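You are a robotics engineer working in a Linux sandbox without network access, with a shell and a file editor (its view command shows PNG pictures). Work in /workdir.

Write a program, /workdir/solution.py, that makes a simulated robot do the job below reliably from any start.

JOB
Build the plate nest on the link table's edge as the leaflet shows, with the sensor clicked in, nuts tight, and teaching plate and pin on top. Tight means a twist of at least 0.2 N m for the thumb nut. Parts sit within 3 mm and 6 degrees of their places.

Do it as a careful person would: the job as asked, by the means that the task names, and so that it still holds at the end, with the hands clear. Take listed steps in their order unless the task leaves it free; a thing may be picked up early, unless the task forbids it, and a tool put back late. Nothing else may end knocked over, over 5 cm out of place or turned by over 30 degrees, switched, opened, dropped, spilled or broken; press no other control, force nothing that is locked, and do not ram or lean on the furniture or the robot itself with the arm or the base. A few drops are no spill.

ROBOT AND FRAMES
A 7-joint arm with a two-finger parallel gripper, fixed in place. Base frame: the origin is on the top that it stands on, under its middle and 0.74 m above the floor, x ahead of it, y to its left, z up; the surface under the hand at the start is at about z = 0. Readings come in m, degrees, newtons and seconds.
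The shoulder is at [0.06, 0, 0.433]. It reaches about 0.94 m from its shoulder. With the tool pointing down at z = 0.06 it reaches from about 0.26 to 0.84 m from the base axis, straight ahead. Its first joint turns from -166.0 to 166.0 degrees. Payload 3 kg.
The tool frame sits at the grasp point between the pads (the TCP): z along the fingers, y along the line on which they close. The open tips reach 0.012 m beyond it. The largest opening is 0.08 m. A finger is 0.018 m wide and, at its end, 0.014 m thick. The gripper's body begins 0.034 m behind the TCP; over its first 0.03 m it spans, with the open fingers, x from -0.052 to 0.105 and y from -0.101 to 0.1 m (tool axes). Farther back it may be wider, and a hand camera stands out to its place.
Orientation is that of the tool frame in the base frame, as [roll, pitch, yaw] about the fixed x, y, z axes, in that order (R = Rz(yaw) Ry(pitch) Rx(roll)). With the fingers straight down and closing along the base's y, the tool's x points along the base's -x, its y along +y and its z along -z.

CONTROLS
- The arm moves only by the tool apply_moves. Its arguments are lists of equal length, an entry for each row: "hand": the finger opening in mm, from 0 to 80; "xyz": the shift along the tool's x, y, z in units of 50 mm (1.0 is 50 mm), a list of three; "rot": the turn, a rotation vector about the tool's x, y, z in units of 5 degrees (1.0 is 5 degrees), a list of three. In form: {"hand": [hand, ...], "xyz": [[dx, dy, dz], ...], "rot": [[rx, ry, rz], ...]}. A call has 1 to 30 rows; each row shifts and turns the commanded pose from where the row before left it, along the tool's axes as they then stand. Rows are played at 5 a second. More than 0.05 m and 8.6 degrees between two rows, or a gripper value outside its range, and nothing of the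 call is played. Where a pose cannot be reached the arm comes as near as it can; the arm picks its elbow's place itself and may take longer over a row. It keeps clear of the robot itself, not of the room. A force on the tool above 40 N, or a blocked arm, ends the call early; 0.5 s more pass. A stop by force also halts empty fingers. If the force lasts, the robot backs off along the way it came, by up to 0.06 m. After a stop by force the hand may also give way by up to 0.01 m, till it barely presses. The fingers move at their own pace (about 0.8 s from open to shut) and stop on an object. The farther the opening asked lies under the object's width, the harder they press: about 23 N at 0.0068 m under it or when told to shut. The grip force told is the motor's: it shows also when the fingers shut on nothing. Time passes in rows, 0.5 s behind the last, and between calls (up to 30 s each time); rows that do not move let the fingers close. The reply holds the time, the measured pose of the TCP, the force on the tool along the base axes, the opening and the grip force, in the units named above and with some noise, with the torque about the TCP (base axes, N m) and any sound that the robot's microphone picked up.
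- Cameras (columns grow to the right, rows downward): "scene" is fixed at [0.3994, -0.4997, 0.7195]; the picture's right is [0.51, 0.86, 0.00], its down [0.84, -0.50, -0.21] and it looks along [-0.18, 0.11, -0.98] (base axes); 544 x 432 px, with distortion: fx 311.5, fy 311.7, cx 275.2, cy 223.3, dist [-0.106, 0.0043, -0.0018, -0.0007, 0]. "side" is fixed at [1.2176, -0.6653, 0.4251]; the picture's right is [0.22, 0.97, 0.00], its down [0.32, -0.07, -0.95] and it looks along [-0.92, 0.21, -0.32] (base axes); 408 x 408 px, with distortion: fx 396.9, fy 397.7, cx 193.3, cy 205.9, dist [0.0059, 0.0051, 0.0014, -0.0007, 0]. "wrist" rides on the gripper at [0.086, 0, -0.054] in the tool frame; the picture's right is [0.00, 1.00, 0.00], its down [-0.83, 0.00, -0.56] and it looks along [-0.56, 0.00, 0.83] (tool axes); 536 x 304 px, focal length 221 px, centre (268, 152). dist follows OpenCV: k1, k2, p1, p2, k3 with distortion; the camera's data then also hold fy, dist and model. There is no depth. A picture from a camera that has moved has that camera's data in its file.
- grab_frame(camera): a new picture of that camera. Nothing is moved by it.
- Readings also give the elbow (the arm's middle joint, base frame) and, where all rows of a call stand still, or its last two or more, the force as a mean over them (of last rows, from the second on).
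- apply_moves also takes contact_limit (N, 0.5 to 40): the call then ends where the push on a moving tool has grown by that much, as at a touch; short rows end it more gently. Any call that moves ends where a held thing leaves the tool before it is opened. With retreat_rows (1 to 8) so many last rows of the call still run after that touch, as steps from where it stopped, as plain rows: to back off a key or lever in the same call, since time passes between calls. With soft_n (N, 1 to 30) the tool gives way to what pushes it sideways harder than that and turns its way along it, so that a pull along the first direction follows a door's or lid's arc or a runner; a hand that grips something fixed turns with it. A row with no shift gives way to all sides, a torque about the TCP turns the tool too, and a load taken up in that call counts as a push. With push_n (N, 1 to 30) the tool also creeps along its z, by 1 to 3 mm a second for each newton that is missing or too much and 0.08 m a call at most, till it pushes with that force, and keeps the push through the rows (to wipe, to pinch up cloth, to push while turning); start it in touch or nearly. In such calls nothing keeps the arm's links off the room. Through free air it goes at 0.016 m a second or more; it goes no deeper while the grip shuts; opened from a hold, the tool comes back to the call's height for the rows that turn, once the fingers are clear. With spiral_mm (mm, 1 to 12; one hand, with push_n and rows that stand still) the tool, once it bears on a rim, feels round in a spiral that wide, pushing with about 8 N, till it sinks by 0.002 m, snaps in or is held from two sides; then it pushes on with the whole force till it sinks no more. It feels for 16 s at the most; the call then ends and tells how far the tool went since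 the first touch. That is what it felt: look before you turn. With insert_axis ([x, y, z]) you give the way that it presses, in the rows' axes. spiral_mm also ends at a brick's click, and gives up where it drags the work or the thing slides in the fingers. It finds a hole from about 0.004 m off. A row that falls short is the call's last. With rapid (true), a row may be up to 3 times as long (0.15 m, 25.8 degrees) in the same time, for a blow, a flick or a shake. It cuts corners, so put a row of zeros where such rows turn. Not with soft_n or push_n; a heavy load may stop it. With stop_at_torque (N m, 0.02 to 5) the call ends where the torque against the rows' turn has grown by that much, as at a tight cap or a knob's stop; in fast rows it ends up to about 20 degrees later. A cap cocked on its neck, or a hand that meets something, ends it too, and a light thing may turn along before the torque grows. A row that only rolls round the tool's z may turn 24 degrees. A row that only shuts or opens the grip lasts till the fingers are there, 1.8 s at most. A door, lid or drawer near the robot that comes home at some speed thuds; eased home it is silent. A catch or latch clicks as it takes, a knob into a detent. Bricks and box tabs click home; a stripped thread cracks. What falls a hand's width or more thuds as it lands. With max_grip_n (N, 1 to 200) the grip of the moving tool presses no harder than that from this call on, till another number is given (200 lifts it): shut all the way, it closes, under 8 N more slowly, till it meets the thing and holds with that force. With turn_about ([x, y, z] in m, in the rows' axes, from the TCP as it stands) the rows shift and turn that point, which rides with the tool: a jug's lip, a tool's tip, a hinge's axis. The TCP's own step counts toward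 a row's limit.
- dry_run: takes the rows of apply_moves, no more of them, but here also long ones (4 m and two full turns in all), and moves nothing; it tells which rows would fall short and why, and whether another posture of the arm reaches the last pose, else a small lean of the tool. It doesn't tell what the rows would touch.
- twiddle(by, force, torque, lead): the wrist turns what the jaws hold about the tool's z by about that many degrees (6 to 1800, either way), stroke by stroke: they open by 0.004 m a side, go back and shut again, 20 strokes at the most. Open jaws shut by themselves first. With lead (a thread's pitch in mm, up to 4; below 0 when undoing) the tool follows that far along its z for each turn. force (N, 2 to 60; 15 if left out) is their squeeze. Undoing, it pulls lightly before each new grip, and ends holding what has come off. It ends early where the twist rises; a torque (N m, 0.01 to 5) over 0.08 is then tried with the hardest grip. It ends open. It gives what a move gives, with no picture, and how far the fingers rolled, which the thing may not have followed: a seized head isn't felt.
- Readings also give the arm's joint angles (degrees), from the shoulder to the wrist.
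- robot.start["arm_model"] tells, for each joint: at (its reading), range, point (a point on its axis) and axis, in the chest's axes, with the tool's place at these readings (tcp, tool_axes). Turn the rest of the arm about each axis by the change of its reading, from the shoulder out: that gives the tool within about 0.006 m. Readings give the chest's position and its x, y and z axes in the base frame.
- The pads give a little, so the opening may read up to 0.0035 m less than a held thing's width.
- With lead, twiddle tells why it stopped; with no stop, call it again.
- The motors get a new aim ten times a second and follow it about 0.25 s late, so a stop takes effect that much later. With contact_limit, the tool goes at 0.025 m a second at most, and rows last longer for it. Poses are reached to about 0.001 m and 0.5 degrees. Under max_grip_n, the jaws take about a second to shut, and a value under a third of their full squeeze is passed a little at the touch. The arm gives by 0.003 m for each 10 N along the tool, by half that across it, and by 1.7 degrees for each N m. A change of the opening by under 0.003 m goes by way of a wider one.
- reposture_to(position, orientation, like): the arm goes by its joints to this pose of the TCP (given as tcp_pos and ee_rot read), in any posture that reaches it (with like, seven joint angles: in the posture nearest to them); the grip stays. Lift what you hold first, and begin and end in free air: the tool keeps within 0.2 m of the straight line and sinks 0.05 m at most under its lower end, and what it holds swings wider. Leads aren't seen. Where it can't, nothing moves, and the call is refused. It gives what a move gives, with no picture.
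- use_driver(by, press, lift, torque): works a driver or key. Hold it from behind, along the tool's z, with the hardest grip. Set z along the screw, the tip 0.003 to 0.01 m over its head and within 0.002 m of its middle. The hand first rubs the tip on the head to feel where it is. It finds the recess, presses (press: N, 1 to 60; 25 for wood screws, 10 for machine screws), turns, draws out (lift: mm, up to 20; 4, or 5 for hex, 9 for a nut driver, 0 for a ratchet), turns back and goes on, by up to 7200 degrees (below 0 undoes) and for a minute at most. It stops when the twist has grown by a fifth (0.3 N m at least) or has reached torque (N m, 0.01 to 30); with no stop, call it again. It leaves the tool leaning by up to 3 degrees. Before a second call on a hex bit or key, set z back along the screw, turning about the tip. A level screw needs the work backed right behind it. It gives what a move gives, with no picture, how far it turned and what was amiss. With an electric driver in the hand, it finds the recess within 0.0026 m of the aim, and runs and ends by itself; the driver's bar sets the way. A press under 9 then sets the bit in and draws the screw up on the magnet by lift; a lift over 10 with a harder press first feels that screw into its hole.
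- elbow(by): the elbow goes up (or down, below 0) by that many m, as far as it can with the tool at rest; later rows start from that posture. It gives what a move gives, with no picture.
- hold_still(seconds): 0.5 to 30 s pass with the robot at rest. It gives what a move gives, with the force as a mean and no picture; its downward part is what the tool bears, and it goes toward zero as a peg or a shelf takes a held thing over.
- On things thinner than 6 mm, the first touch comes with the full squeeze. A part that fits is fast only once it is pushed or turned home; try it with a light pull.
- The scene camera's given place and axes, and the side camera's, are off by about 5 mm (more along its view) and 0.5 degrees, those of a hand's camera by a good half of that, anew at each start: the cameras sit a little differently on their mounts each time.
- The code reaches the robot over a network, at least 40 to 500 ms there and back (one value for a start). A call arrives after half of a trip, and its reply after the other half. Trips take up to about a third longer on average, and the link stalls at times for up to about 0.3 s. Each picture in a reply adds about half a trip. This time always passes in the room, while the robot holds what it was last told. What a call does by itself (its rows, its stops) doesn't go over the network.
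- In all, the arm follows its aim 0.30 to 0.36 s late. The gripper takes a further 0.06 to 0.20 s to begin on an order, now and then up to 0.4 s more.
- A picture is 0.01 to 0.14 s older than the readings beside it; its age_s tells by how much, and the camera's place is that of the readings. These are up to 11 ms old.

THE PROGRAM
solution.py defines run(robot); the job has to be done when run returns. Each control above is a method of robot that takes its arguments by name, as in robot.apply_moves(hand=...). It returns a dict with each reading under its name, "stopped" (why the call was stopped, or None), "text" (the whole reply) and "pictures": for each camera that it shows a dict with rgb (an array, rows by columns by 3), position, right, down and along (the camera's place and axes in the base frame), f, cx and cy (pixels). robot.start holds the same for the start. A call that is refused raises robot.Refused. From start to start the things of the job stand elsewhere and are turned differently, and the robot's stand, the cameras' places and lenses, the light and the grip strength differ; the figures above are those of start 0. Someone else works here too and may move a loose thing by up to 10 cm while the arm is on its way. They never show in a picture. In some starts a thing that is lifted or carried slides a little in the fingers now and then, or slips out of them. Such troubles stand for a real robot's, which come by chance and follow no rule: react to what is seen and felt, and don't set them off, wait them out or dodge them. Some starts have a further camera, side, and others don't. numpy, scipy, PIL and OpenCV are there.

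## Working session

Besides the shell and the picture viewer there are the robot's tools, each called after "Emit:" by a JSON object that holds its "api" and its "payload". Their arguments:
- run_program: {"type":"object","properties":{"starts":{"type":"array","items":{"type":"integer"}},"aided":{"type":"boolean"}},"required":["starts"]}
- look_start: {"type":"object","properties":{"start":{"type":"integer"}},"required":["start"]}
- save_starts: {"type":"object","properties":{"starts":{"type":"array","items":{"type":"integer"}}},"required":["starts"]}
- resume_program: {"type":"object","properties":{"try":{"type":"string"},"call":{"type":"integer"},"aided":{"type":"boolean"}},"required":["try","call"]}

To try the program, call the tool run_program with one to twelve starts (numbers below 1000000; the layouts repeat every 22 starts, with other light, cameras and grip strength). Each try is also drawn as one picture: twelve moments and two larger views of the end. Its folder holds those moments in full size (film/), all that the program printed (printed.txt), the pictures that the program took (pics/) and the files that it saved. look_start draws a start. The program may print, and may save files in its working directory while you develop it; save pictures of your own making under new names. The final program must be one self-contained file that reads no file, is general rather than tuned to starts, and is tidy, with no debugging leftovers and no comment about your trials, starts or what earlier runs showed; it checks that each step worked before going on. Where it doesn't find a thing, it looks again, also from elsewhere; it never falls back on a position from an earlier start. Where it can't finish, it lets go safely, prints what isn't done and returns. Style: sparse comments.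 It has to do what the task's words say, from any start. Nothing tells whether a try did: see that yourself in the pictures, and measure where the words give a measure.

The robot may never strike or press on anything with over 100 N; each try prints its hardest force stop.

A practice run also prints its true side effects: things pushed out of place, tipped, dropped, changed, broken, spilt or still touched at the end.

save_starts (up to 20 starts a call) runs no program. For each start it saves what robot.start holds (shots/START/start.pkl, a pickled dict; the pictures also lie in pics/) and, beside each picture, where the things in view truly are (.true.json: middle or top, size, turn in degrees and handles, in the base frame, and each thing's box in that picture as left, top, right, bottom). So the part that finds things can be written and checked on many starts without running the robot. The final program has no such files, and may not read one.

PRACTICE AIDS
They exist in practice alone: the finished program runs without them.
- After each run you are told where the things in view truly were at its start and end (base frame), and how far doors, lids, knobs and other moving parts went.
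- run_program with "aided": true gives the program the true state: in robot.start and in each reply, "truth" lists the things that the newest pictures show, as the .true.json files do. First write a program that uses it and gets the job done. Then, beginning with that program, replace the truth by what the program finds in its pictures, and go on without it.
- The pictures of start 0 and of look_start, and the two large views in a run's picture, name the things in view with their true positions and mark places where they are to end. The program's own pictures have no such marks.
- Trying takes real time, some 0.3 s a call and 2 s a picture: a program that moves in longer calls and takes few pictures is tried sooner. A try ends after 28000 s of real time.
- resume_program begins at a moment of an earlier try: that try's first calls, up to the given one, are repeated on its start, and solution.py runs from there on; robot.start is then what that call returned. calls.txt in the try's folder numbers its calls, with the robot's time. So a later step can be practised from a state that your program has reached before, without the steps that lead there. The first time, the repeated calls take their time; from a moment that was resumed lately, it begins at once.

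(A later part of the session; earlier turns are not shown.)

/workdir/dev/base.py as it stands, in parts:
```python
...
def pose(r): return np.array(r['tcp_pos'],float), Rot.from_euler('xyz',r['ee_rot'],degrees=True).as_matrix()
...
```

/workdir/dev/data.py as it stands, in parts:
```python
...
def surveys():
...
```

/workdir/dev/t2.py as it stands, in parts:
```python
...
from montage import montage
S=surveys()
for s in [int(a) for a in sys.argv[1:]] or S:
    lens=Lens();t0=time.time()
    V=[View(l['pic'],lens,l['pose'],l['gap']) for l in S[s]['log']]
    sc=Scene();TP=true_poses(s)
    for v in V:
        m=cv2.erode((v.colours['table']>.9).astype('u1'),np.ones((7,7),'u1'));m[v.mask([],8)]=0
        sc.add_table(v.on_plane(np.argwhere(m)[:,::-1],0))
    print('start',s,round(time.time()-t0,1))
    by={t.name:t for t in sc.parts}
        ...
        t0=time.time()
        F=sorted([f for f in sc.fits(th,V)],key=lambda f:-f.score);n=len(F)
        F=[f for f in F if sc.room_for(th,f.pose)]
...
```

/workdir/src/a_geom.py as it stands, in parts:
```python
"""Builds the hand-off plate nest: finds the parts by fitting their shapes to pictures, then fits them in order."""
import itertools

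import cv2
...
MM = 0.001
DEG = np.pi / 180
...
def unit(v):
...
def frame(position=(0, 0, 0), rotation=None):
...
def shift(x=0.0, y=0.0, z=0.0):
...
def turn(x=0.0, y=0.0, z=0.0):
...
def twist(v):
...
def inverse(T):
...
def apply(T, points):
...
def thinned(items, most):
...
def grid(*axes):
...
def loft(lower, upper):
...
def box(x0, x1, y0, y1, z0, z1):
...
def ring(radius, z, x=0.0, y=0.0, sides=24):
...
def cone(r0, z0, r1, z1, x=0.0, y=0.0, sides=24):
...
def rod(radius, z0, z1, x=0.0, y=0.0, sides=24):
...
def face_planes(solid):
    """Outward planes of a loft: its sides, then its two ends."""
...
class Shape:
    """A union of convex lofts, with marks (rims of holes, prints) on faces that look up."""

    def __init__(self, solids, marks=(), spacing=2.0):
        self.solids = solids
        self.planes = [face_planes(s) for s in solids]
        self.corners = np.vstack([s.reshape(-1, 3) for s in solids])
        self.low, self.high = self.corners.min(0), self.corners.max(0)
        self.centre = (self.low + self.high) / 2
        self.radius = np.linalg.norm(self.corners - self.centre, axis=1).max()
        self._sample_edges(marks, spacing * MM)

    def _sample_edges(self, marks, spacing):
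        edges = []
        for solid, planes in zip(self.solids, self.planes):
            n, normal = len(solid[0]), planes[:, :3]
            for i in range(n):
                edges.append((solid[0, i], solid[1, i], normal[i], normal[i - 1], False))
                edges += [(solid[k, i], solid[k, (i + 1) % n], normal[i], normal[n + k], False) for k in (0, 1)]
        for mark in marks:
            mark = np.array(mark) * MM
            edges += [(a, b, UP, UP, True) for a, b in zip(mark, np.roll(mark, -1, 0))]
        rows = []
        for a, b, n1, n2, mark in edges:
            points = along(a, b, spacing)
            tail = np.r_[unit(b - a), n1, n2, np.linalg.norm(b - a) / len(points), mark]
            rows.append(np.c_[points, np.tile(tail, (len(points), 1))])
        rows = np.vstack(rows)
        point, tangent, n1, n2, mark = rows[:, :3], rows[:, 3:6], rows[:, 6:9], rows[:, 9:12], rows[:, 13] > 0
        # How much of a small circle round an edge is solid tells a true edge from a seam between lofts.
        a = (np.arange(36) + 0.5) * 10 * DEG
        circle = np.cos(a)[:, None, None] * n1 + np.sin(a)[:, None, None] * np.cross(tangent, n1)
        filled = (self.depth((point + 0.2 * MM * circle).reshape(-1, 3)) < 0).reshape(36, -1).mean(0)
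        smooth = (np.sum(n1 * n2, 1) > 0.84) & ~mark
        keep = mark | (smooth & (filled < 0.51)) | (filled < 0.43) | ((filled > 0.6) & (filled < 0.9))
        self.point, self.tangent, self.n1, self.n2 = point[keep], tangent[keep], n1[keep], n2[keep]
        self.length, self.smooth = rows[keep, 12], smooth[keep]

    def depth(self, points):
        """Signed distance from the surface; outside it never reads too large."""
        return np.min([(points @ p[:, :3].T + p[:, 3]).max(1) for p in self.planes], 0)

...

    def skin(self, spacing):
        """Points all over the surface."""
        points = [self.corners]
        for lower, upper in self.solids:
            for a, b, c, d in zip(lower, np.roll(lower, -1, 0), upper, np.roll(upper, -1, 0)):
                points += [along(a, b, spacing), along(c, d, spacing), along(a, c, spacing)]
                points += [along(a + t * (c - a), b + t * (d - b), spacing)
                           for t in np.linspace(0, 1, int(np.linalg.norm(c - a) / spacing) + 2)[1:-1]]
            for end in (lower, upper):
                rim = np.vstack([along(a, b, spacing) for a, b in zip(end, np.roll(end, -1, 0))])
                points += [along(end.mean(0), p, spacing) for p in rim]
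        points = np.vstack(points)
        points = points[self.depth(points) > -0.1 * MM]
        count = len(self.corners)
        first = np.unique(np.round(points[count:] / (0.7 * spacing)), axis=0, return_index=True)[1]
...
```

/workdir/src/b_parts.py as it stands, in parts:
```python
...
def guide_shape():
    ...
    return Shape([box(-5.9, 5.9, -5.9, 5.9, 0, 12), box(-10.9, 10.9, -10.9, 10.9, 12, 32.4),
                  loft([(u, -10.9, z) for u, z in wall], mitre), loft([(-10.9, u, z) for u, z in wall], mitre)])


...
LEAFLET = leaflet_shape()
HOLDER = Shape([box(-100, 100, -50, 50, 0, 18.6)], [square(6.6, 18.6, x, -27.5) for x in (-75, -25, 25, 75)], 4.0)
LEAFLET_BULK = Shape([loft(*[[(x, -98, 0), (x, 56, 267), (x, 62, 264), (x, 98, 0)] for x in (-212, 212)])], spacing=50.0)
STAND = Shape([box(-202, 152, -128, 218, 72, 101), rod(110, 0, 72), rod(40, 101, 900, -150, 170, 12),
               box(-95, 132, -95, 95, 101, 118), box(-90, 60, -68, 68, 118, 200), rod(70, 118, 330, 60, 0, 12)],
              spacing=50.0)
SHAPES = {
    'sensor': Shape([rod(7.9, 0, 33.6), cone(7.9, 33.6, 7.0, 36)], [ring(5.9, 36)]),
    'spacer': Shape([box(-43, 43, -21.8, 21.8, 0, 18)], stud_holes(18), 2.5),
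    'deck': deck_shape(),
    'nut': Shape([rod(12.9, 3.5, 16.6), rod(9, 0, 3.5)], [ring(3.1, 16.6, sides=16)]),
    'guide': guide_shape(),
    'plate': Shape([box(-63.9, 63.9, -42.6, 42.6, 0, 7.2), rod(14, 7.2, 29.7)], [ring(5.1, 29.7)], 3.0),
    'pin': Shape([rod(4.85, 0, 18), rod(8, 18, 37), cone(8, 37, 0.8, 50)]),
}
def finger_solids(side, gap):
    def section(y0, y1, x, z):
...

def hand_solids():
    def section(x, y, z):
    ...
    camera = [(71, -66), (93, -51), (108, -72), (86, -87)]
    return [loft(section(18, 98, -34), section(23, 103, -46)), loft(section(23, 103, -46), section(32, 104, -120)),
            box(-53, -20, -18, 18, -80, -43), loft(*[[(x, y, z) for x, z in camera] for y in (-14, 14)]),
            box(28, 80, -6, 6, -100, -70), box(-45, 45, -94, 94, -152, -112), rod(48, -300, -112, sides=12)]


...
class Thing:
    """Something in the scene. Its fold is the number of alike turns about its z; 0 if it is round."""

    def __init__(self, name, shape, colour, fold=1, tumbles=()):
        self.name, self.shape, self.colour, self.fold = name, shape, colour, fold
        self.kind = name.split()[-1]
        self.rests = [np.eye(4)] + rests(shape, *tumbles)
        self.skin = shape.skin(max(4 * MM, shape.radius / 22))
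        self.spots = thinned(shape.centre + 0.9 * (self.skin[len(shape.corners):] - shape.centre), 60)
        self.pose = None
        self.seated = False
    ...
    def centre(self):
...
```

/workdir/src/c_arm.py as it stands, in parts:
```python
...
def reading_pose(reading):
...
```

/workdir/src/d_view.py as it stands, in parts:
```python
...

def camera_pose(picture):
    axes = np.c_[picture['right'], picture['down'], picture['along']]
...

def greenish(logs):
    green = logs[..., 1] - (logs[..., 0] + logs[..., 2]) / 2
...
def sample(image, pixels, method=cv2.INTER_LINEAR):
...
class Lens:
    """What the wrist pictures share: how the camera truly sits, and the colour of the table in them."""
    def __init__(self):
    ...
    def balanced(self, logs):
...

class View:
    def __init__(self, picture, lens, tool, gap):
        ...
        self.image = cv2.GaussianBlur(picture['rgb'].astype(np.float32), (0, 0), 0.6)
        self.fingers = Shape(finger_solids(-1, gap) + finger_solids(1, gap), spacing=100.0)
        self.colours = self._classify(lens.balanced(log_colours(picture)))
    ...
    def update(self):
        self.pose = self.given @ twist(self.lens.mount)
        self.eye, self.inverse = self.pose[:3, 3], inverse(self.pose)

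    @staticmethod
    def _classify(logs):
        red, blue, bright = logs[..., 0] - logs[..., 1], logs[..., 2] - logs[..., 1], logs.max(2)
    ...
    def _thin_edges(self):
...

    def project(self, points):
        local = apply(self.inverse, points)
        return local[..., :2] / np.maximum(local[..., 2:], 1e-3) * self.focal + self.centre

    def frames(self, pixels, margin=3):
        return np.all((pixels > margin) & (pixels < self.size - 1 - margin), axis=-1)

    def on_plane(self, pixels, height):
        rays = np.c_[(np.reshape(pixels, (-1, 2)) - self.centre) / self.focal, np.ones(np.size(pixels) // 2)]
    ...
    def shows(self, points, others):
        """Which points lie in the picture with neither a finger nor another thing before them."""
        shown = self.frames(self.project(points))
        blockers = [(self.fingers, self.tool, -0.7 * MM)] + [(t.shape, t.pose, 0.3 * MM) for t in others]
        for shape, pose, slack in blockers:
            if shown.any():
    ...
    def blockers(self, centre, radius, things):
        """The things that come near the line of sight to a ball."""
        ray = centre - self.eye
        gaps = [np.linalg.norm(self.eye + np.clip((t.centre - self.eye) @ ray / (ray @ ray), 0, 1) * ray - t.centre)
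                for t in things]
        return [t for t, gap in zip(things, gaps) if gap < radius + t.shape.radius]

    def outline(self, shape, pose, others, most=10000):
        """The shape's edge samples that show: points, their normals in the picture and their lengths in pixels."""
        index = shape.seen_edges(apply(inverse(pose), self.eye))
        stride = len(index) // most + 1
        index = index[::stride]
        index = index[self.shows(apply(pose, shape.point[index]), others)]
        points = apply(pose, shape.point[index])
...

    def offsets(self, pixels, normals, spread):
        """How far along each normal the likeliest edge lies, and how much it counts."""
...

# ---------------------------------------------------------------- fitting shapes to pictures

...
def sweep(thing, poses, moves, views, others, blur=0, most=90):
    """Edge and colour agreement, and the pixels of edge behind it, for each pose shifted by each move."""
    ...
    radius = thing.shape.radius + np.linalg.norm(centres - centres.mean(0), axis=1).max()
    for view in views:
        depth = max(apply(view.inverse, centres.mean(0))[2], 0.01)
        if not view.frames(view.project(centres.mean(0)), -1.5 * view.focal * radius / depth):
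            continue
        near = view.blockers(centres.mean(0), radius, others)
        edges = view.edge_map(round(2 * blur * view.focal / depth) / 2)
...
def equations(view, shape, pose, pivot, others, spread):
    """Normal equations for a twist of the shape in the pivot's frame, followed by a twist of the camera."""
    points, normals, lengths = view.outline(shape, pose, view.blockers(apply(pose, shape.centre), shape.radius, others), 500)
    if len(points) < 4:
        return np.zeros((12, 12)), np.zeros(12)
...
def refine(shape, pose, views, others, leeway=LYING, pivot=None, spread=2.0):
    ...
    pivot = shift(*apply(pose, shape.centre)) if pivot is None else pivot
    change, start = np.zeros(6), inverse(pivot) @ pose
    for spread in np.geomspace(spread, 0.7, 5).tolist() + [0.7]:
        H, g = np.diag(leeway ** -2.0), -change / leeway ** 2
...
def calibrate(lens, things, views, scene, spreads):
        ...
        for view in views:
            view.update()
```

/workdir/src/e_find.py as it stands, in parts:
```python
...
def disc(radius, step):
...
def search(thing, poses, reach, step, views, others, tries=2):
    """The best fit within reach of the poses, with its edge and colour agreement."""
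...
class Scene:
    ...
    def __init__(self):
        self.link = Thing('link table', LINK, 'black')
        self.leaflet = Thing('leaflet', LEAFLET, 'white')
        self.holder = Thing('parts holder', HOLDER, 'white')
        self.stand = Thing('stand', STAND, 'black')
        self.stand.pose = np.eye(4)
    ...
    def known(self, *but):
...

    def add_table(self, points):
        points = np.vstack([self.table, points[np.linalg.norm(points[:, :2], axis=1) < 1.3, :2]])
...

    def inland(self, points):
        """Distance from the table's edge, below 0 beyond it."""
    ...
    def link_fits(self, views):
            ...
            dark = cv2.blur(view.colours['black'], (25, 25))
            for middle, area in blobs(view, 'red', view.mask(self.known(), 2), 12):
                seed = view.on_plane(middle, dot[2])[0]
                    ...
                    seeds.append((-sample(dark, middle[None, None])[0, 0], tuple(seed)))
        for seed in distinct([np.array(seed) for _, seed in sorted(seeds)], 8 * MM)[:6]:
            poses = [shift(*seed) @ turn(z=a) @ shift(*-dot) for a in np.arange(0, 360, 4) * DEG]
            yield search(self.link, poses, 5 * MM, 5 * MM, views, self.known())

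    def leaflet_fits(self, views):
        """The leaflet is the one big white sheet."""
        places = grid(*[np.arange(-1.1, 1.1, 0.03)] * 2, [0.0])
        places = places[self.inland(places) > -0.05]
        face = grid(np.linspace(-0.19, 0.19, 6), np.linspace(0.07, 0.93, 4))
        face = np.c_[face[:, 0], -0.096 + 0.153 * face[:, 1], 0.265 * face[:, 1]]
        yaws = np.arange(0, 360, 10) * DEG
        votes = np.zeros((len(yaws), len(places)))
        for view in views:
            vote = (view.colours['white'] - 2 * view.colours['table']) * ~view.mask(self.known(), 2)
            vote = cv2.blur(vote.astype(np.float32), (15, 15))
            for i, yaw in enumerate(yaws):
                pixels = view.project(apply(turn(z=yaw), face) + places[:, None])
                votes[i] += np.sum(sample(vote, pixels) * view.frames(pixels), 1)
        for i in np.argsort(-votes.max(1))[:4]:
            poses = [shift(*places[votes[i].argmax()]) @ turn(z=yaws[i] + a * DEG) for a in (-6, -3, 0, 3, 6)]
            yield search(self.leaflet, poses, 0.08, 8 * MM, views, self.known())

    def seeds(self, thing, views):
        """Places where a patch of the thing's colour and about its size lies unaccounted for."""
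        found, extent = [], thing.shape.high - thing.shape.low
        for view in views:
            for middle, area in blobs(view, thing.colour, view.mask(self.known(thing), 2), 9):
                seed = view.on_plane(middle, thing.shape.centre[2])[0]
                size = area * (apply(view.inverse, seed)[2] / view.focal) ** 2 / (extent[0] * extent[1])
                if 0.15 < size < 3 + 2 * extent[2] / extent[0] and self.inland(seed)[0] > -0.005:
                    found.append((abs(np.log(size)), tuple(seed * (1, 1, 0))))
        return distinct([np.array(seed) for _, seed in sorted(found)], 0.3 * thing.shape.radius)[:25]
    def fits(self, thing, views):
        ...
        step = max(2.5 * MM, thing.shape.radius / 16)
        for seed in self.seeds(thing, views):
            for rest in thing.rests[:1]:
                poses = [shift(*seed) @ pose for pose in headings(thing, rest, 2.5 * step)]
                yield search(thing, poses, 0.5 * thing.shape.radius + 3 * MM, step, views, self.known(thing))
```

View /workdir/view/a.png

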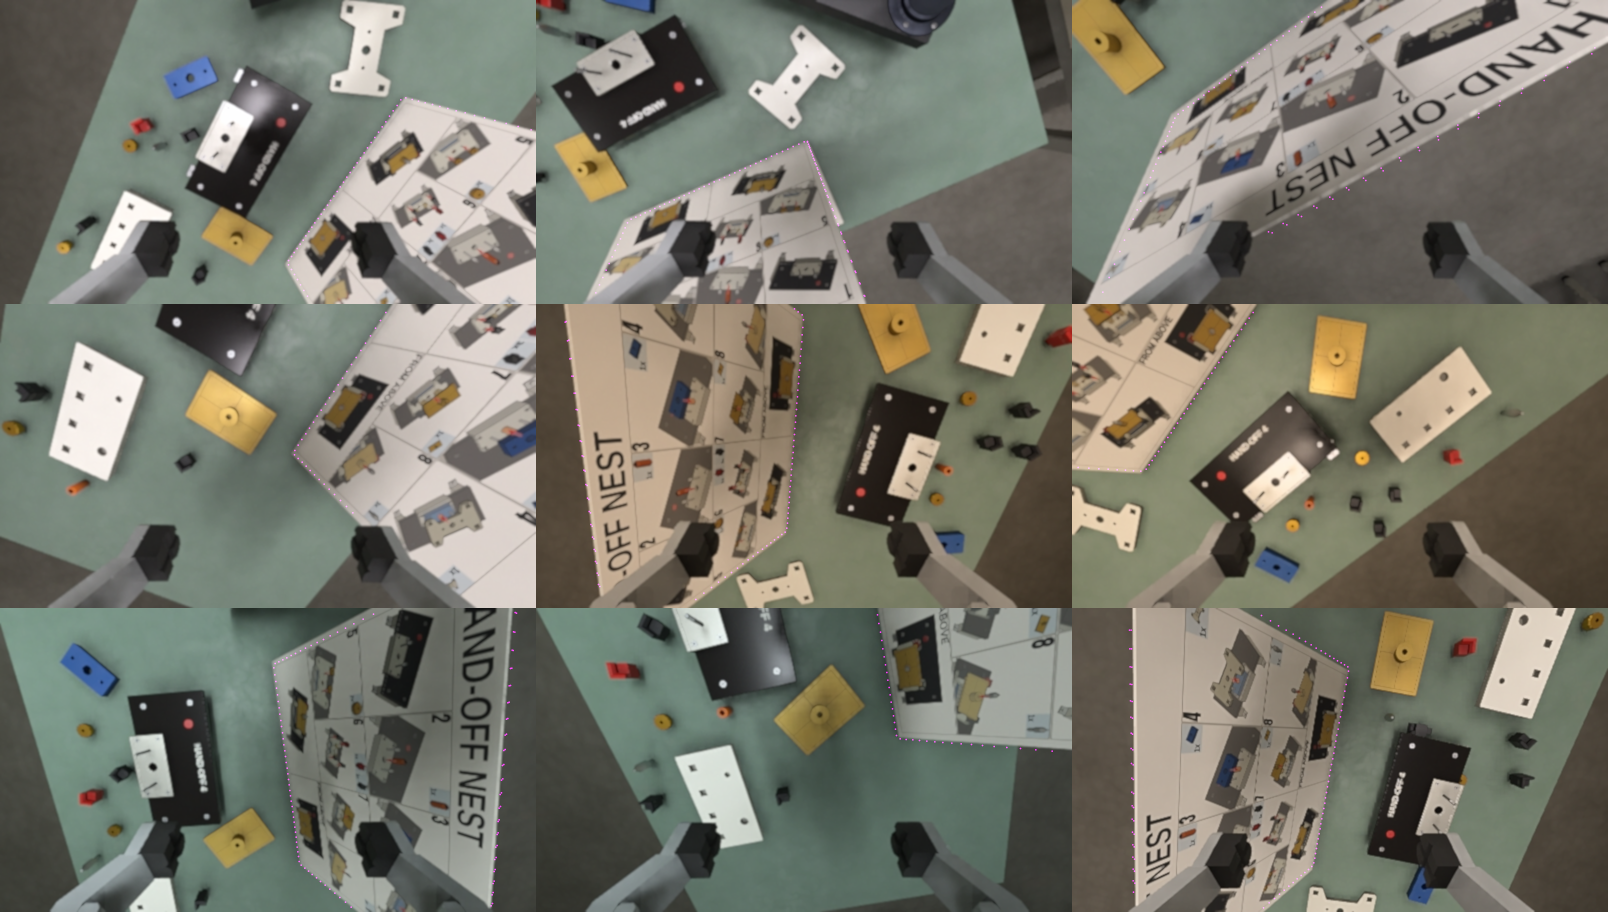

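```bash
cd /workdir && python3 - <<'E'
s=open('src/a_geom.py').read()
s=s.replace("""        self.planes = [face_planes(s) for s in solids]
""","""        planes = [face_planes(s) for s in solids]
        self.planes, self.firsts = np.vstack(planes), np.cumsum([0] + [len(p) for p in planes[:-1]])
""")
s=s.replace("""        for solid, planes in zip(self.solids, self.planes):
            n, normal = len(solid[0]), planes[:, :3]
""","""        for solid, first in zip(self.solids, self.firsts):
            n, normal = len(solid[0]), self.planes[first:, :3]
""")
s=s.replace("        self._sample_edges(marks, spacing * MM)\n","        if spacing:\n            self._sample_edges(marks, spacing * MM)\n")
s=s.replace("def __init__(self, solids, marks=(), spacing=2.0):","def __init__(self, solids, marks=(), spacing=0.0):")
a=s.index("    def depth(self, points):");b=s.index("    def skin(self")
s=s[:a]+'''    def _per_solid(self, reduce, rows):
        return np.array([reduce(part, axis=0) for part in np.split(rows, self.firsts[1:])])

    def depth(self, points):
        """Signed distance from the surface; outside it never reads too large."""
        return self._per_solid(np.maximum.reduce, self.planes[:, :3] @ points.T + self.planes[:, 3:]).min(0)

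    def hides(self, eye, points, slack=0.1 * MM):
        """Which points the shape hides from the eye."""
        rate = self.planes[:, :3] @ (points - eye).T + 1e-13
        t = -(self.planes[:, :3] @ eye + self.planes[:, 3] + slack)[:, None] / rate
        enter = self._per_solid(np.maximum.reduce, t * (rate < 0))
        leave = self._per_solid(np.minimum.reduce, np.where(rate > 0, t, 1))
        return (enter < leave).any(0)

    def seen_edges(self, eye, most):
        """Indices of the edge samples that show from the eye, and how many each one stands for."""
        ray = eye - self.point
        f1, f2 = np.einsum('ij,ij->i', ray, self.n1), np.einsum('ij,ij->i', ray, self.n2)
        facing = np.flatnonzero(np.where(self.smooth, f1 * f2 < 0, (f1 > 0) | (f2 > 0)))
        index = thinned(facing, most)
        return index[~self.hides(eye, self.point[index])], len(facing) / max(len(index), 1)

'''+s[b:]
open('src/a_geom.py','w').write(s)
s=open('src/b_parts.py').read()
s=s.replace("for x in (-212, 212)])], spacing=50.0)","for x in (-212, 212)])])").replace("""rod(70, 118, 330, 60, 0, 12)],
              spacing=50.0)""","rod(70, 118, 330, 60, 0, 12)])")
s=s.replace("[ring(5.9, 36)]),","[ring(5.9, 36)], 2.0),").replace("[ring(3.1, 16.6, sides=16)]),","[ring(3.1, 16.6, sides=16)], 2.0),").replace("cone(8, 37, 0.8, 50)]),","cone(8, 37, 0.8, 50)], spacing=2.0),")
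s=s.replace("loft([(-10.9, u, z) for u, z in wall], mitre)])","loft([(-10.9, u, z) for u, z in wall], mitre)],\n                 spacing=2.0)")
open('src/b_parts.py','w').write(s)
s=open('src/d_view.py').read()
s=s.replace(", spacing=100.0)",")")
s=s.replace("""        index = shape.seen_edges(apply(inverse(pose), self.eye))
        stride = len(index) // most + 1
        index = index[::stride]
""","""        index, stride = shape.seen_edges(apply(inverse(pose), self.eye), most)
""")
s=s.replace("""        local = apply(self.inverse, points)
        return local[..., :2] / np.maximum(local[..., 2:], 1e-3) * self.focal + self.centre

    def frames(self, pixels, margin=3):
        return np.all((pixels > margin) & (pixels < self.size - 1 - margin), axis=-1)
""","""        x, y, z = self.inverse[:3, :3] @ np.reshape(points, (-1, 3)).T + self.inverse[:3, 3:]
        scale = self.focal / np.maximum(z, 1e-3)
        return np.stack([x * scale + self.centre[0], y * scale + self.centre[1]], 1).reshape(np.shape(points)[:-1] + (2,))

    def frames(self, pixels, margin=3):
        half = (self.size - 1) / 2
        return (np.abs(pixels[..., 0] - half[0]) < half[0] - margin) & (np.abs(pixels[..., 1] - half[1]) < half[1] - margin)
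""")
s=s.replace("""        blockers = [(self.fingers, self.tool, -0.7 * MM)] + [(t.shape, t.pose, 0.3 * MM) for t in others]
""","""        blockers = [(t.shape, t.pose, 0.3 * MM) for t in others]
        if (pixels[shown, 1] > self.finger_row).any():
            blockers.append((self.fingers, self.tool, -0.7 * MM))
""").replace("""        shown = self.frames(self.project(points))
""","""        pixels = self.project(points)
        shown = self.frames(pixels)
""").replace("""        self.eye, self.inverse = self.pose[:3, 3], inverse(self.pose)
""","""        self.eye, self.inverse = self.pose[:3, 3], inverse(self.pose)
        self.finger_row = self.project(apply(self.tool, self.fingers.corners))[:, 1].min() - 4
""")
s=s.replace("""        gaps = [np.linalg.norm(self.eye + np.clip((t.centre - self.eye) @ ray / (ray @ ray), 0, 1) * ray - t.centre)
                for t in things]
        return [t for t, gap in zip(things, gaps) if gap < radius + t.shape.radius]
""","""        centres = np.reshape([t.centre for t in things], (-1, 3)) - self.eye
        gaps = np.linalg.norm(np.clip(centres @ ray / (ray @ ray), 0, 1)[:, None] * ray - centres, axis=1)
        line = self.eye + np.linspace(0, 1, 30)[:, None] * ray
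        return [t for t, gap in zip(things, gaps) if gap < radius + t.shape.radius
                and t.shape.depth(apply(inverse(t.pose), line)).min() < radius + 8 * MM]
""")
s=s.replace("""    points, normals, lengths = view.outline(shape, pose, view.blockers(apply(pose, shape.centre), shape.radius, others), 500)
""","""    points, normals, lengths = view.outline(shape, pose, others, 600)
""")
s=s.replace("""    change, start = np.zeros(6), inverse(pivot) @ pose
""","""    change, start, centre = np.zeros(6), inverse(pivot) @ pose, apply(pose, shape.centre)
    views = [(view, view.blockers(centre, shape.radius, others)) for view in views if view.covers(centre, shape.radius)]
""").replace("""        for view in views:
            matrix, vector = equations(view, shape, pose, pivot @ shift(*change[:3]), others, spread)""","""        for view, near in views:
            matrix, vector = equations(view, shape, pose, pivot @ shift(*change[:3]), near, spread)""")
s=s.replace("""        depth = max(apply(view.inverse, centres.mean(0))[2], 0.01)
        if not view.frames(view.project(centres.mean(0)), -1.5 * view.focal * radius / depth):
            continue
""","""        if not view.covers(centres.mean(0), radius):
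            continue
        depth = max(apply(view.inverse, centres.mean(0))[2], 0.05)
""")
s=s.replace("""    def on_plane(self""","""    def covers(self, centre, radius):
        local, slope = apply(self.inverse, centre), self.size / 2 / self.focal
        return np.all((np.abs(local[:2]) - slope * local[2]) / np.hypot(1, slope) < radius)

    def on_plane(self""")
open('src/d_view.py','w').write(s)
s=open('src/e_find.py').read()
a=s.index("        for i in np.argsort(-votes.max(1))[:4]");b=s.index("    def seeds(")
s=s[:a]+'''        poses = [shift(*places[votes[i].argmax()]) @ turn(z=yaws[i] + a * DEG)
                 for i in np.argsort(-votes.max(1))[:4] for a in (-4, -2, 0, 2, 4)]
        fit = search(self.leaflet, poses, 0.09, 7 * MM, views, self.known(), 4)
        poses = [fit.pose @ turn(z=a * DEG) for a in range(-8, 9)]
        yield search(self.leaflet, poses, 0.04, 4 * MM, views, self.known(), 3)

'''+s[b:]
s=s.replace("""        for seed in self.seeds(thing, views):
            for rest""","""        for seed in self.seeds(thing, views):
            if sweep(thing, [shift(*seed)], disc(2 * step, step), views, self.known(thing), step, 20)[1].max() < 0.3:
                continue
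            for rest""")
s=s.replace("""            poses = [shift(*seed) @ turn(z=a) @ shift(*-dot) for a in np.arange(0, 360, 4) * DEG]
            yield search(self.link, poses, 5 * MM, 5 * MM, views, self.known())
""","""            poses = [shift(*seed) @ turn(z=a) @ shift(*-dot) for a in np.arange(0, 360, 4) * DEG]
            yield search(self.link, poses, 5 * MM, 5 * MM, views, self.known())
""").replace("8 * MM)[:6]","8 * MM)[:4]")
open('src/e_find.py','w').write(s)
E
(python3 dev/t2.py 1 3 4 5 6 7 > /tmp/o1 &  python3 dev/t2.py 8 9 11 13 14 17 > /tmp/o2; wait); cat /tmp/o1 /tmp/o2 | grep -v "holder\|deck\|plate\|first nut\|first black\|second black"
```

```text
start 1 1.9
  link table          e0.51 c0.71 px3928 err   0.0    0 | e0.06 c0.21 px4005 err   0.0    0 4 6.9s
  leaflet             e0.12 c0.55 px2419 err  64.9  179 | e0.12 c0.55 px2419 err  64.9  179 1 3.0s
   mount [ 0.7 -2.7  1.3] [ 0.06  0.08 -0.35]
  spacer              e0.62 c0.95 px 667 err   3.5  180 |  2 1.1s
  red guide           e0.31 c0.84 px 388 err   4.2    1 |  2 1.1s
  sensor              e0.29 c0.84 px 169 err   2.7  119 |  1 0.5s
  second nut          e0.54 c0.96 px 305 err   4.3    2 | e0.13 c0.46 px 146 err 511.7   10 11 1.9s
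  third black guide   e0.36 c0.50 px 615 err   4.1    1 | e0.13 c0.61 px 857 err 246.5  146 15 9.4s
  pin                 e0.42 c0.94 px 296 err   3.9   13 | e0.15 c0.75 px 183 err 457.0   12 20 2.7s
start 3 1.8
  link table          e0.47 c0.70 px4197 err   0.0    0 | e0.05 c0.28 px2393 err   0.0    0 4 4.6s
   leaflet none
   mount [ 0.8 -0.5  0.8] [-0.19 -0.03  0.08]
  spacer              e0.64 c0.96 px 847 err   2.9  180 |  1 0.6s
  red guide           e0.37 c0.86 px1132 err   3.4    0 |  2 1.9s
  sensor              e0.26 c0.81 px 186 err   3.3   81 |  1 0.2s
  second nut          e0.59 c0.71 px 390 err   2.4   10 | e0.14 c0.88 px 106 err 511.4   99 9 0.8s
  third black guide   e0.13 c0.72 px 244 err 461.5  134 | e0.13 c0.72 px 244 err 461.5  134 17 5.7s
  pin                 e0.18 c0.71 px  94 err 627.8   73 | e0.18 c0.71 px  94 err 627.8   73 21 2.5s
start 4 1.5
  link table          e0.45 c0.71 px4265 err   0.0    0 | e0.03 c0.20 px2974 err   0.0    0 3 4.3s
  leaflet             e0.42 c0.66 px1654 err   1.1    1 |  1 2.2s
   mount [-2.8 -3.  -0.9] [0.07 0.01 0.06]
  spacer              e0.65 c0.95 px1107 err   1.4    0 |  1 0.9s
  red guide           e0.49 c0.87 px 152 err   0.9    1 |  1 0.4s
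  sensor              e0.22 c0.91 px 141 err   1.2   86 |  1 0.2s
  second nut          e0.55 c0.97 px 334 err   0.2   87 |  1 0.4s
  third black guide   e0.41 c0.52 px1140 err   1.3    1 |  2 2.1s
  pin                 e0.24 c0.83 px 251 err   1.9    1 | e0.14 c0.70 px 273 err 210.7    2 18 3.0s
start 5 1.6
  link table          e0.30 c0.73 px3638 err   0.0    0 | e0.06 c0.16 px1515 err   0.0    0 4 4.1s
  leaflet             e0.48 c0.68 px 714 err   8.3    0 |  1 1.7s
   mount [-1.4  0.   3.9] [-0.14  0.17  0.04]
  spacer              e0.70 c0.95 px 853 err   2.0    0 |  1 1.1s
  red guide           e0.38 c0.90 px 450 err   2.9    1 |  1 0.7s
  sensor              e0.39 c0.90 px 201 err   1.6  169 |  1 0.2s
  second nut          e0.55 c0.98 px 312 err   2.0   57 |  2 0.3s
  third black guide   e0.43 c0.46 px 281 err   2.1    1 |  1 0.4s
  pin                 e0.37 c0.89 px 279 err   3.0  158 | e0.08 c0.87 px 156 err 221.2  156 19 2.2s
start 6 1.6
  link table          e0.30 c0.76 px4019 err   0.0    0 | e0.02 c0.20 px1333 err   0.0    0 3 4.3s
   leaflet none
   mount [-0.7  0.5 -4. ] [0.12 0.09 0.07]
  spacer              e0.60 c0.96 px 644 err   4.1  179 |  2 1.3s
  red guide           e0.28 c0.81 px 261 err   3.9    3 |  1 0.4s
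  sensor              e0.21 c0.88 px 228 err   3.7   77 |  1 0.2s
  second nut          e0.34 c0.66 px 250 err   3.0   47 | e0.11 c0.84 px  81 err 277.0   47 8 0.6s
  third black guide   e0.25 c0.69 px 494 err   3.0    0 | e0.16 c0.58 px 310 err 271.6   17 15 5.5s
  pin                 e0.17 c0.80 px 429 err   3.0   29 | e0.16 c0.68 px 116 err 695.7   29 20 2.3s
start 7 1.6
  link table          e0.25 c0.72 px4025 err   0.0    0 | e0.01 c0.15 px2029 err   0.0    0 2 2.4s
  leaflet             e0.37 c0.64 px1656 err   4.2    0 |  1 2.1s
   mount [-0.6 -1.8 -3.9] [-0.19  0.18  0.14]
  spacer              e0.53 c0.98 px1053 err   2.4    0 |  3 2.9s
  red guide           e0.38 c0.92 px 479 err   1.8    0 |  1 0.6s
  sensor              e0.31 c0.85 px 545 err   3.0  139 |  1 0.2s
  second nut          e0.42 c0.77 px 443 err   2.1  123 |  1 0.2s
  third black guide   e0.20 c0.60 px 150 err   3.5    8 |  1 0.4s
  pin                 e0.17 c0.87 px 459 err   0.8   10 | e0.20 c0.74 px 249 err 165.5   12 18 2.5s
start 8 1.9
  link table          e0.52 c0.68 px4028 err   0.0    0 |  4 4.6s
  leaflet             e0.43 c0.67 px1470 err   1.8    1 |  1 2.2s
   mount [ 0.3 -1.4 -0. ] [0.1  0.   0.08]
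  spacer              e0.64 c0.97 px1210 err   3.2    0 |  2 1.9s
  red guide           e0.36 c0.89 px 552 err   2.8    3 |  1 0.6s
  sensor              e0.23 c0.85 px 419 err   2.5   46 |  1 0.2s
  second nut          e0.57 c0.79 px 498 err   2.1   13 |  1 0.3s
  third black guide   e0.39 c0.52 px1079 err   2.1    2 |  2 2.0s
  pin                 e0.19 c0.68 px 170 err   3.2  167 | e0.13 c0.67 px 181 err 165.5  167 17 2.8s
start 9 1.8
  link table          e0.38 c0.72 px3985 err   0.0    0 | e0.03 c0.13 px1581 err   0.0    0 2 2.5s
  leaflet             e0.44 c0.62 px1813 err   2.8    0 |  1 2.3s
   mount [-0.6 -0.8  3.2] [-0.32 -0.21  0.12]
  spacer              e0.71 c0.96 px 750 err   1.4  180 |  2 1.4s
  red guide           e0.38 c0.88 px 736 err   0.9    1 |  1 0.8s
  sensor              e0.18 c0.89 px 158 err   0.5   76 |  1 0.2s
  second nut          e0.54 c0.79 px 465 err   0.8   61 |  1 0.3s
  third black guide   e0.40 c0.39 px1013 err   0.6    0 | e0.22 c0.60 px  55 err 602.6   35 3 1.4s
  pin                 e0.21 c0.60 px  96 err 467.1   99 | e0.21 c0.60 px  96 err 467.1   99 18 3.2s
start 11 1.6
  link table          e0.35 c0.69 px3086 err   0.0    0 | e0.12 c0.25 px1083 err   0.0    0 4 4.4s
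  leaflet             e0.56 c0.71 px 814 err   4.9    0 |  1 2.0s
   mount [ 0.9 -0.4  2.3] [-0.23 -0.05  0.44]
  spacer              e0.67 c0.97 px 824 err   3.3    0 |  1 0.8s
  red guide           e0.38 c0.90 px 522 err   2.9    0 |  1 0.6s
  sensor              e0.27 c0.85 px  29 err   3.5  172 |  1 0.1s
  second nut          e0.41 c0.94 px  91 err   3.6  100 |  1 0.1s
  third black guide   e0.48 c0.51 px 834 err   3.3    0 |  3 2.2s
  pin                 e0.15 c0.80 px 182 err 244.8  169 | e0.15 c0.80 px 182 err 244.8  169 20 2.4s
start 13 1.4
  link table          e0.32 c0.67 px2427 err   0.0    0 | e0.10 c0.21 px1131 err   0.0    0 3 2.6s
  leaflet             e0.20 c0.83 px1003 err 105.3  180 | e0.20 c0.83 px1003 err 105.3  180 1 1.5s
   mount [-0.6 -0.  -2. ] [ 0.26 -0.18 -0.38]
  spacer              e0.69 c0.97 px1110 err   1.4    0 |  1 0.9s
  red guide           e0.40 c0.86 px 491 err   0.3    0 |  1 0.5s
  sensor              e0.20 c0.94 px 148 err   0.8  138 |  1 0.2s
  second nut          e0.56 c0.66 px 240 err   0.9   11 | e0.09 c0.91 px 150 err 243.5   12 7 0.6s
  third black guide   e0.39 c0.72 px 462 err   0.9    1 | e0.12 c0.77 px 333 err 407.6  104 12 4.3s
  pin                 e0.39 c0.93 px 270 err   1.0  110 | e0.17 c0.76 px 164 err 346.2  109 20 1.9s
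start 14 1.7
  link table          e0.43 c0.70 px4345 err   0.0    0 | e0.04 c0.26 px1766 err   0.0    0 4 4.6s
  leaflet             e0.44 c0.66 px1617 err   6.6    0 |  1 2.5s
   mount [ 2.2 -3.3 -1.3] [ 0.06  0.03 -0.05]
  spacer              e0.68 c0.96 px 680 err   1.6    0 |  2 1.3s
  red guide           e0.41 c0.89 px 476 err   1.9    1 |  1 0.5s
  sensor              e0.24 c0.94 px 145 err   2.1  140 |  1 0.1s
  second nut          e0.51 c0.95 px 326 err   2.5  167 |  3 0.7s
  third black guide   e0.10 c0.93 px 497 err   3.3   24 |  2 1.0s
  pin                 e0.47 c0.94 px 290 err   2.1   52 | e0.12 c0.76 px 273 err  43.5   49 21 2.3s
start 17 1.6
  link table          e0.38 c0.71 px2297 err   0.0    0 | e0.13 c0.14 px1542 err   0.0    0 3 2.6s
  leaflet             e0.10 c0.82 px 860 err 132.0  139 | e0.10 c0.82 px 860 err 132.0  139 1 1.5s
  spacer              e0.38 c0.94 px 825 err   0.8    0 |  1 0.8s
  red guide           e0.31 c0.89 px 434 err   2.7    1 |  1 0.6s
  sensor              e0.29 c0.88 px 233 err   1.7  107 |  1 0.2s
  second nut          e0.24 c0.94 px  92 err 159.4   51 | e0.24 c0.94 px  92 err 159.4   51 5 0.4s
  third black guide   e0.33 c0.68 px 329 err   0.9    3 | e0.16 c0.90 px  87 err 170.7  126 4 1.2s
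  pin                 e0.27 c0.80 px 189 err   2.6   23 | e0.05 c0.75 px 148 err 560.5   24 19 2.0s
```

```bash
cd /workdir && python3 - <<'E'
s=open('src/d_view.py').read()
a=s.index("class View:");b=s.index("# ---------------------------------------------------------------- fitting shapes")
s=s[:a]+'''class Sight:
    """What a camera sees from one place, with the fingers in the way."""

    def __init__(self, picture, pose, tool, gap):
        self.focal, self.centre = picture['f'], np.array([picture['cx'], picture['cy']]) - 0.5
        self.size = np.array(picture['rgb'].shape[1::-1])
        self.tool, self.fingers = tool, finger_shape(round(gap))
        self.place(pose)

    def place(self, pose):
        self.pose, self.eye, self.inverse = pose, pose[:3, 3], inverse(pose)
        self.finger_row = self.project(apply(self.tool, self.fingers.corners))[:, 1].min() - 4

    def project(self, points):
        x, y, z = self.inverse[:3, :3] @ np.reshape(points, (-1, 3)).T + self.inverse[:3, 3:]
        pixels = np.stack([x, y], 1) * (self.focal / np.maximum(z, 1e-3))[:, None] + self.centre
        return pixels.reshape(np.shape(points)[:-1] + (2,))

    def frames(self, pixels, margin=3):
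        x, y = (self.size - 1) / 2
        return (np.abs(pixels[..., 0] - x) < x - margin) & (np.abs(pixels[..., 1] - y) < y - margin)

    def covers(self, centre, radius):
        local, slope = apply(self.inverse, centre), self.size / 2 / self.focal
        return np.all((np.abs(local[:2]) - slope * local[2]) / np.hypot(1, slope) < radius)

    def on_plane(self, pixels, height):
        rays = (np.reshape(pixels, (-1, 2)) - self.centre) / self.focal @ self.pose[:3, :2].T + self.pose[:3, 2]
        return self.eye + rays * (height - self.eye[2]) / np.minimum(rays[:, 2:], -1e-3)

    def shows(self, points, others):
        """Which points lie in the picture with neither a finger nor another thing before them."""
        pixels = self.project(points)
        shown = self.frames(pixels)
        blockers = [(t.shape, t.pose, 0.3 * MM) for t in others]
        if (pixels[shown, 1] > self.finger_row).any():
            blockers.append((self.fingers, self.tool, -0.7 * MM))
        for shape, pose, slack in blockers:
            if shown.any():
                to_local = inverse(pose)
                shown[shown] = ~shape.hides(apply(to_local, self.eye), apply(to_local, points[shown]), slack)
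        return shown

    def blockers(self, centre, radius, things):
        """The things that come near the line of sight to a ball."""
        ray = centre - self.eye
        centres = np.reshape([t.centre for t in things], (-1, 3)) - self.eye
        gaps = np.linalg.norm(np.clip(centres @ ray / (ray @ ray), 0, 1)[:, None] * ray - centres, axis=1)
        line = self.eye + np.linspace(0, 1, 30)[:, None] * ray
        return [t for t, gap in zip(things, gaps) if gap < radius + t.shape.radius
                and t.shape.depth(apply(inverse(t.pose), line)).min() < radius + 8 * MM]

    def outline(self, shape, pose, others, most=600):
        """The shape's edge samples that show: points, their normals in the picture and their lengths in pixels."""
        index, stride = shape.seen_edges(apply(inverse(pose), self.eye), most)
        index = index[self.shows(apply(pose, shape.point[index]), others)]
        points = apply(pose, shape.point[index])
        step = 1e4 * (self.project(points + 1e-4 * shape.tangent[index] @ pose[:3, :3].T) - self.project(points))
        return points, unit(step)[:, ::-1] * (1, -1), np.linalg.norm(step, axis=1) * shape.length[index] * stride

    def mask(self, things, grow=2):
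        """The pixels that the fingers and these things cover."""
        mask = np.zeros(self.size[::-1], np.uint8)
        t = np.linspace(0, 1, 9)[:, None, None, None]
        for shape, pose in [(self.fingers, self.tool)] + [(thing.shape, thing.pose) for thing in things]:
            for solid in shape.solids:
                corners = apply(pose, solid.reshape(-1, 3))
                if len(corners) <= 8:
                    corners = (t * corners[:, None] + (1 - t) * corners).reshape(-1, 3)
                corners = corners[apply(self.inverse, corners)[:, 2] > 0.02]
                if len(corners) > 2:
                    cv2.fillConvexPoly(mask, cv2.convexHull(np.round(self.project(corners)).astype(np.int32)), 1)
        return cv2.dilate(mask, cv2.getStructuringElement(cv2.MORPH_ELLIPSE, (2 * grow + 1,) * 2)) > 0


class View(Sight):
    """A picture with its colours sorted and its edges marked."""

    def __init__(self, picture, lens, tool, gap):
        self.given = frame(picture['position'], Rotation.from_matrix(
            np.c_[picture['right'], picture['down'], picture['along']]).as_matrix())
        super().__init__(picture, self.given @ twist(lens.mount), tool, gap)
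        rgb = picture['rgb'].astype(np.float32)
        if 'dist' in picture:
            matrix = np.array([[self.focal, 0, self.centre[0]], [0, self.focal, self.centre[1]], [0, 0, 1]])
            rgb = cv2.undistort(rgb, matrix, np.array(picture['dist']))
        self.image = cv2.GaussianBlur(rgb, (0, 0), 0.6)
        self.colours = self._classify(lens.balanced(np.log(self.image + 6)))
        self.edges = {0: self._thin_edges()}

'''+s[s.index("    @staticmethod\n    def _classify"):s.index("    def project(self, points):\n        x, y, z")]+s[s.index("    def offsets(self"):]
a=s.index("def camera_pose");b=s.index("def greenish")
s=s[:a]+s[b:]
s=s.replace("            view.update()","            view.place(view.given @ twist(lens.mount))")
s=s.replace("view.outline(shape, pose, others, 600)","view.outline(shape, pose, others)").replace("most=10000","most=600")
open('src/d_view.py','w').write(s)

s=open('src/b_parts.py').read()
s=s.replace("def hand_solids():","""@functools.cache
def finger_shape(gap):
    return Shape(finger_solids(-1, gap) + finger_solids(1, gap))


def hand_shape():""").replace("""    return [loft(section(18, 98, -34), section(23, 103, -46)), loft(section(23, 103, -46), section(32, 104, -120)),
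            box(-53, -20, -18, 18, -80, -43), loft(*[[(x, y, z) for x, z in camera] for y in (-14, 14)]),
            box(28, 80, -6, 6, -100, -70), box(-45, 45, -94, 94, -152, -112), rod(48, -300, -112, sides=12)]
""","""    return Shape([loft(section(18, 98, -34), section(23, 103, -46)), loft(section(23, 103, -46), section(32, 104, -120)),
                  box(-53, -20, -18, 18, -80, -43), loft(*[[(x, y, z) for x, z in camera] for y in (-14, 14)]),
                  box(28, 80, -6, 6, -100, -70), box(-45, 45, -94, 94, -152, -112), rod(48, -300, -112, sides=12)])


HAND = hand_shape()
""")
s=s.replace("tumbles=()):","tumbles=(), bulk=None, berth=0.0):").replace("""        self.skin = shape.skin(max(4 * MM, shape.radius / 22))
        self.spots = thinned(shape.centre + 0.9 * (self.skin[len(shape.corners):] - shape.centre), 60)
""","""        self.bulk, self.berth = bulk or shape, berth
        self.skin = self.bulk.skin(np.clip(shape.radius / 22, 4 * MM, 15 * MM))
        self.spots = thinned(shape.centre + 0.9 * (shape.skin(shape.radius / 6)[len(shape.corners):] - shape.centre), 60)
""")
open('src/b_parts.py','w').write(s)
s=open('src/a_geom.py').read()
s=s.replace("import itertools\n","import functools\nimport itertools\n")
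open('src/a_geom.py','w').write(s)

s=open('src/e_find.py').read()
s=s.replace("Thing('leaflet', LEAFLET, 'white')","Thing('leaflet', LEAFLET, 'white', bulk=LEAFLET_BULK, berth=12 * MM)").replace("Thing('stand', STAND, 'black')","Thing('stand', STAND, 'black', berth=8 * MM)")
s=s.replace("view.mask(self.known(), 2)","view.mask(self.known())").replace("view.mask(self.known(thing), 2)","view.mask(self.known(thing))")
a=s.index("    def add_table");b=s.index("    def inland")
s=s[:a]+'''    def add_table(self, view):
        green = cv2.erode(((view.colours['table'] > 0.9) & ~view.mask([], 6)).astype(np.uint8), np.ones((5, 5), np.uint8))
        _, labels, stats, _ = cv2.connectedComponentsWithStats(green)
        points = view.on_plane(np.argwhere((labels > 0) & (stats[labels, 4] > 2000))[:, ::-1], 0)[:, :2]
        points = np.vstack([self.table, points[np.linalg.norm(points, axis=1) < 1.3]])
        if len(points):
            self.table = cv2.convexHull(points.astype(np.float32))[:, 0]

'''+s[b:]
a=s.index("    def leaflet_fits");b=s.index("    def seeds(")
s=s[:a]+'''    def leaflet_fits(self, views):
        """The leaflet is the one big white sheet, with table round it."""
        def sheet(places):
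            return np.c_[0.21 * places[:, 0], -0.096 + 0.153 * places[:, 1], 0.265 * np.maximum(places[:, 1], 0)]

        face = sheet(grid(np.linspace(-0.93, 0.93, 6), [0.04, 0.3, 0.6, 0.95]))
        round_it = sheet(np.vstack([grid(np.linspace(-0.93, 0.93, 8), [-0.12]), grid([-1.08, 1.08], [0.05, 0.25, 0.5])]))
        maps = []
        for view in views:
            free, white, table = ~view.mask(self.known()), view.colours['white'], view.colours['table']
            maps.append([cv2.blur((m * free).astype(np.float32), (9, 9)) for m in (white - 3 * table, table - white)])

        def ranked(places, yaws):
            votes = np.zeros((len(yaws), len(places)))
            for (view, pair), (i, yaw) in itertools.product(zip(views, maps), enumerate(yaws)):
                for vote, points in zip(pair, (face, round_it)):
                    pixels = view.project(apply(turn(z=yaw), points) + places[:, None])
                    votes[i] += np.sum(sample(vote, pixels) * view.frames(pixels), 1)
            return [(places[votes[i].argmax()], yaws[i]) for i in np.argsort(-votes.max(1))]

        places = disc(1.1, 0.03)
        for place, yaw in ranked(places[self.inland(places) > -0.05], np.arange(0, 360, 10) * DEG)[:3]:
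            place, yaw = ranked(place + disc(0.05, 0.007), yaw + np.arange(-8, 9, 2) * DEG)[0]
            poses = [shift(*place) @ turn(z=yaw + a * DEG) for a in range(-4, 5)]
            yield search(self.leaflet, poses, 0.025, 4 * MM, views, self.known())

'''+s[b:]
open('src/e_find.py','w').write(s)
s=open('dev/t2.py').read()
a=s.index("    for v in V:");b=s.index("    print('start'")
s=s[:a]+"""    top=View(S[s]['start']['pictures']['scene'],Lens(),reading_pose(S[s]['start']),80)
    for v in [top]+V: sc.add_table(v)
"""+s[b:]
s=s.replace("sc.fits(th,V)","sc.fits(th,V+[top]*(th is sc.leaflet))").replace("        t0=time.time()\n        F=","        if ONLY and th.name not in ONLY: continue\n        t0=time.time()\n        F=").replace("S=surveys()","S=surveys();ONLY=os.environ.get('ONLY','')")
open('dev/t2.py','w').write(s)
E
export ONLY="link table leaflet";(python3 dev/t2.py 1 3 4 5 6 7 > /tmp/o1 &  python3 dev/t2.py 8 9 11 13 14 17 > /tmp/o2; wait); cat /tmp/o1 /tmp/o2 | grep -v "link"
```

```text
start 1 2.7
  leaflet             e0.36 c0.74 px3572 err   3.3    1 |  3 4.9s
start 3 2.6
  leaflet             e0.40 c0.57 px1833 err   5.1    0 |  3 3.5s
start 4 2.2
  leaflet             e0.41 c0.67 px2476 err   5.8    1 | e0.22 c0.53 px2553 err  62.7    1 3 4.1s
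start 5 2.5
  leaflet             e0.51 c0.70 px1286 err   8.2    0 | e0.07 c0.71 px1090 err 296.3   38 3 3.6s
start 6 2.2
  leaflet             e0.47 c0.71 px1487 err   0.0    0 |  3 3.4s
start 7 2.2
  leaflet             e0.32 c0.74 px2242 err   4.3    0 | e0.12 c0.78 px2288 err  20.1    3 3 3.4s
start 8 2.7
  leaflet             e0.38 c0.72 px2000 err   2.0    1 |  3 3.9s
start 9 2.5
  leaflet             e0.37 c0.66 px2509 err   4.3    1 | e0.07 c0.59 px1756 err 141.5  100 3 4.0s
start 11 2.3
  leaflet             e0.41 c0.64 px1677 err   5.6    1 | e0.19 c0.77 px1361 err  69.0  180 3 3.8s
start 13 2.1
  leaflet             e0.30 c0.60 px1387 err   5.4    1 |  3 3.4s
start 14 2.4
  leaflet             e0.37 c0.74 px2239 err   5.5    0 |  3 3.9s
start 17 2.1
  leaflet             e0.43 c0.77 px1530 err   5.6    1 | e0.14 c0.73 px1216 err 255.9   63 3 3.7s
```

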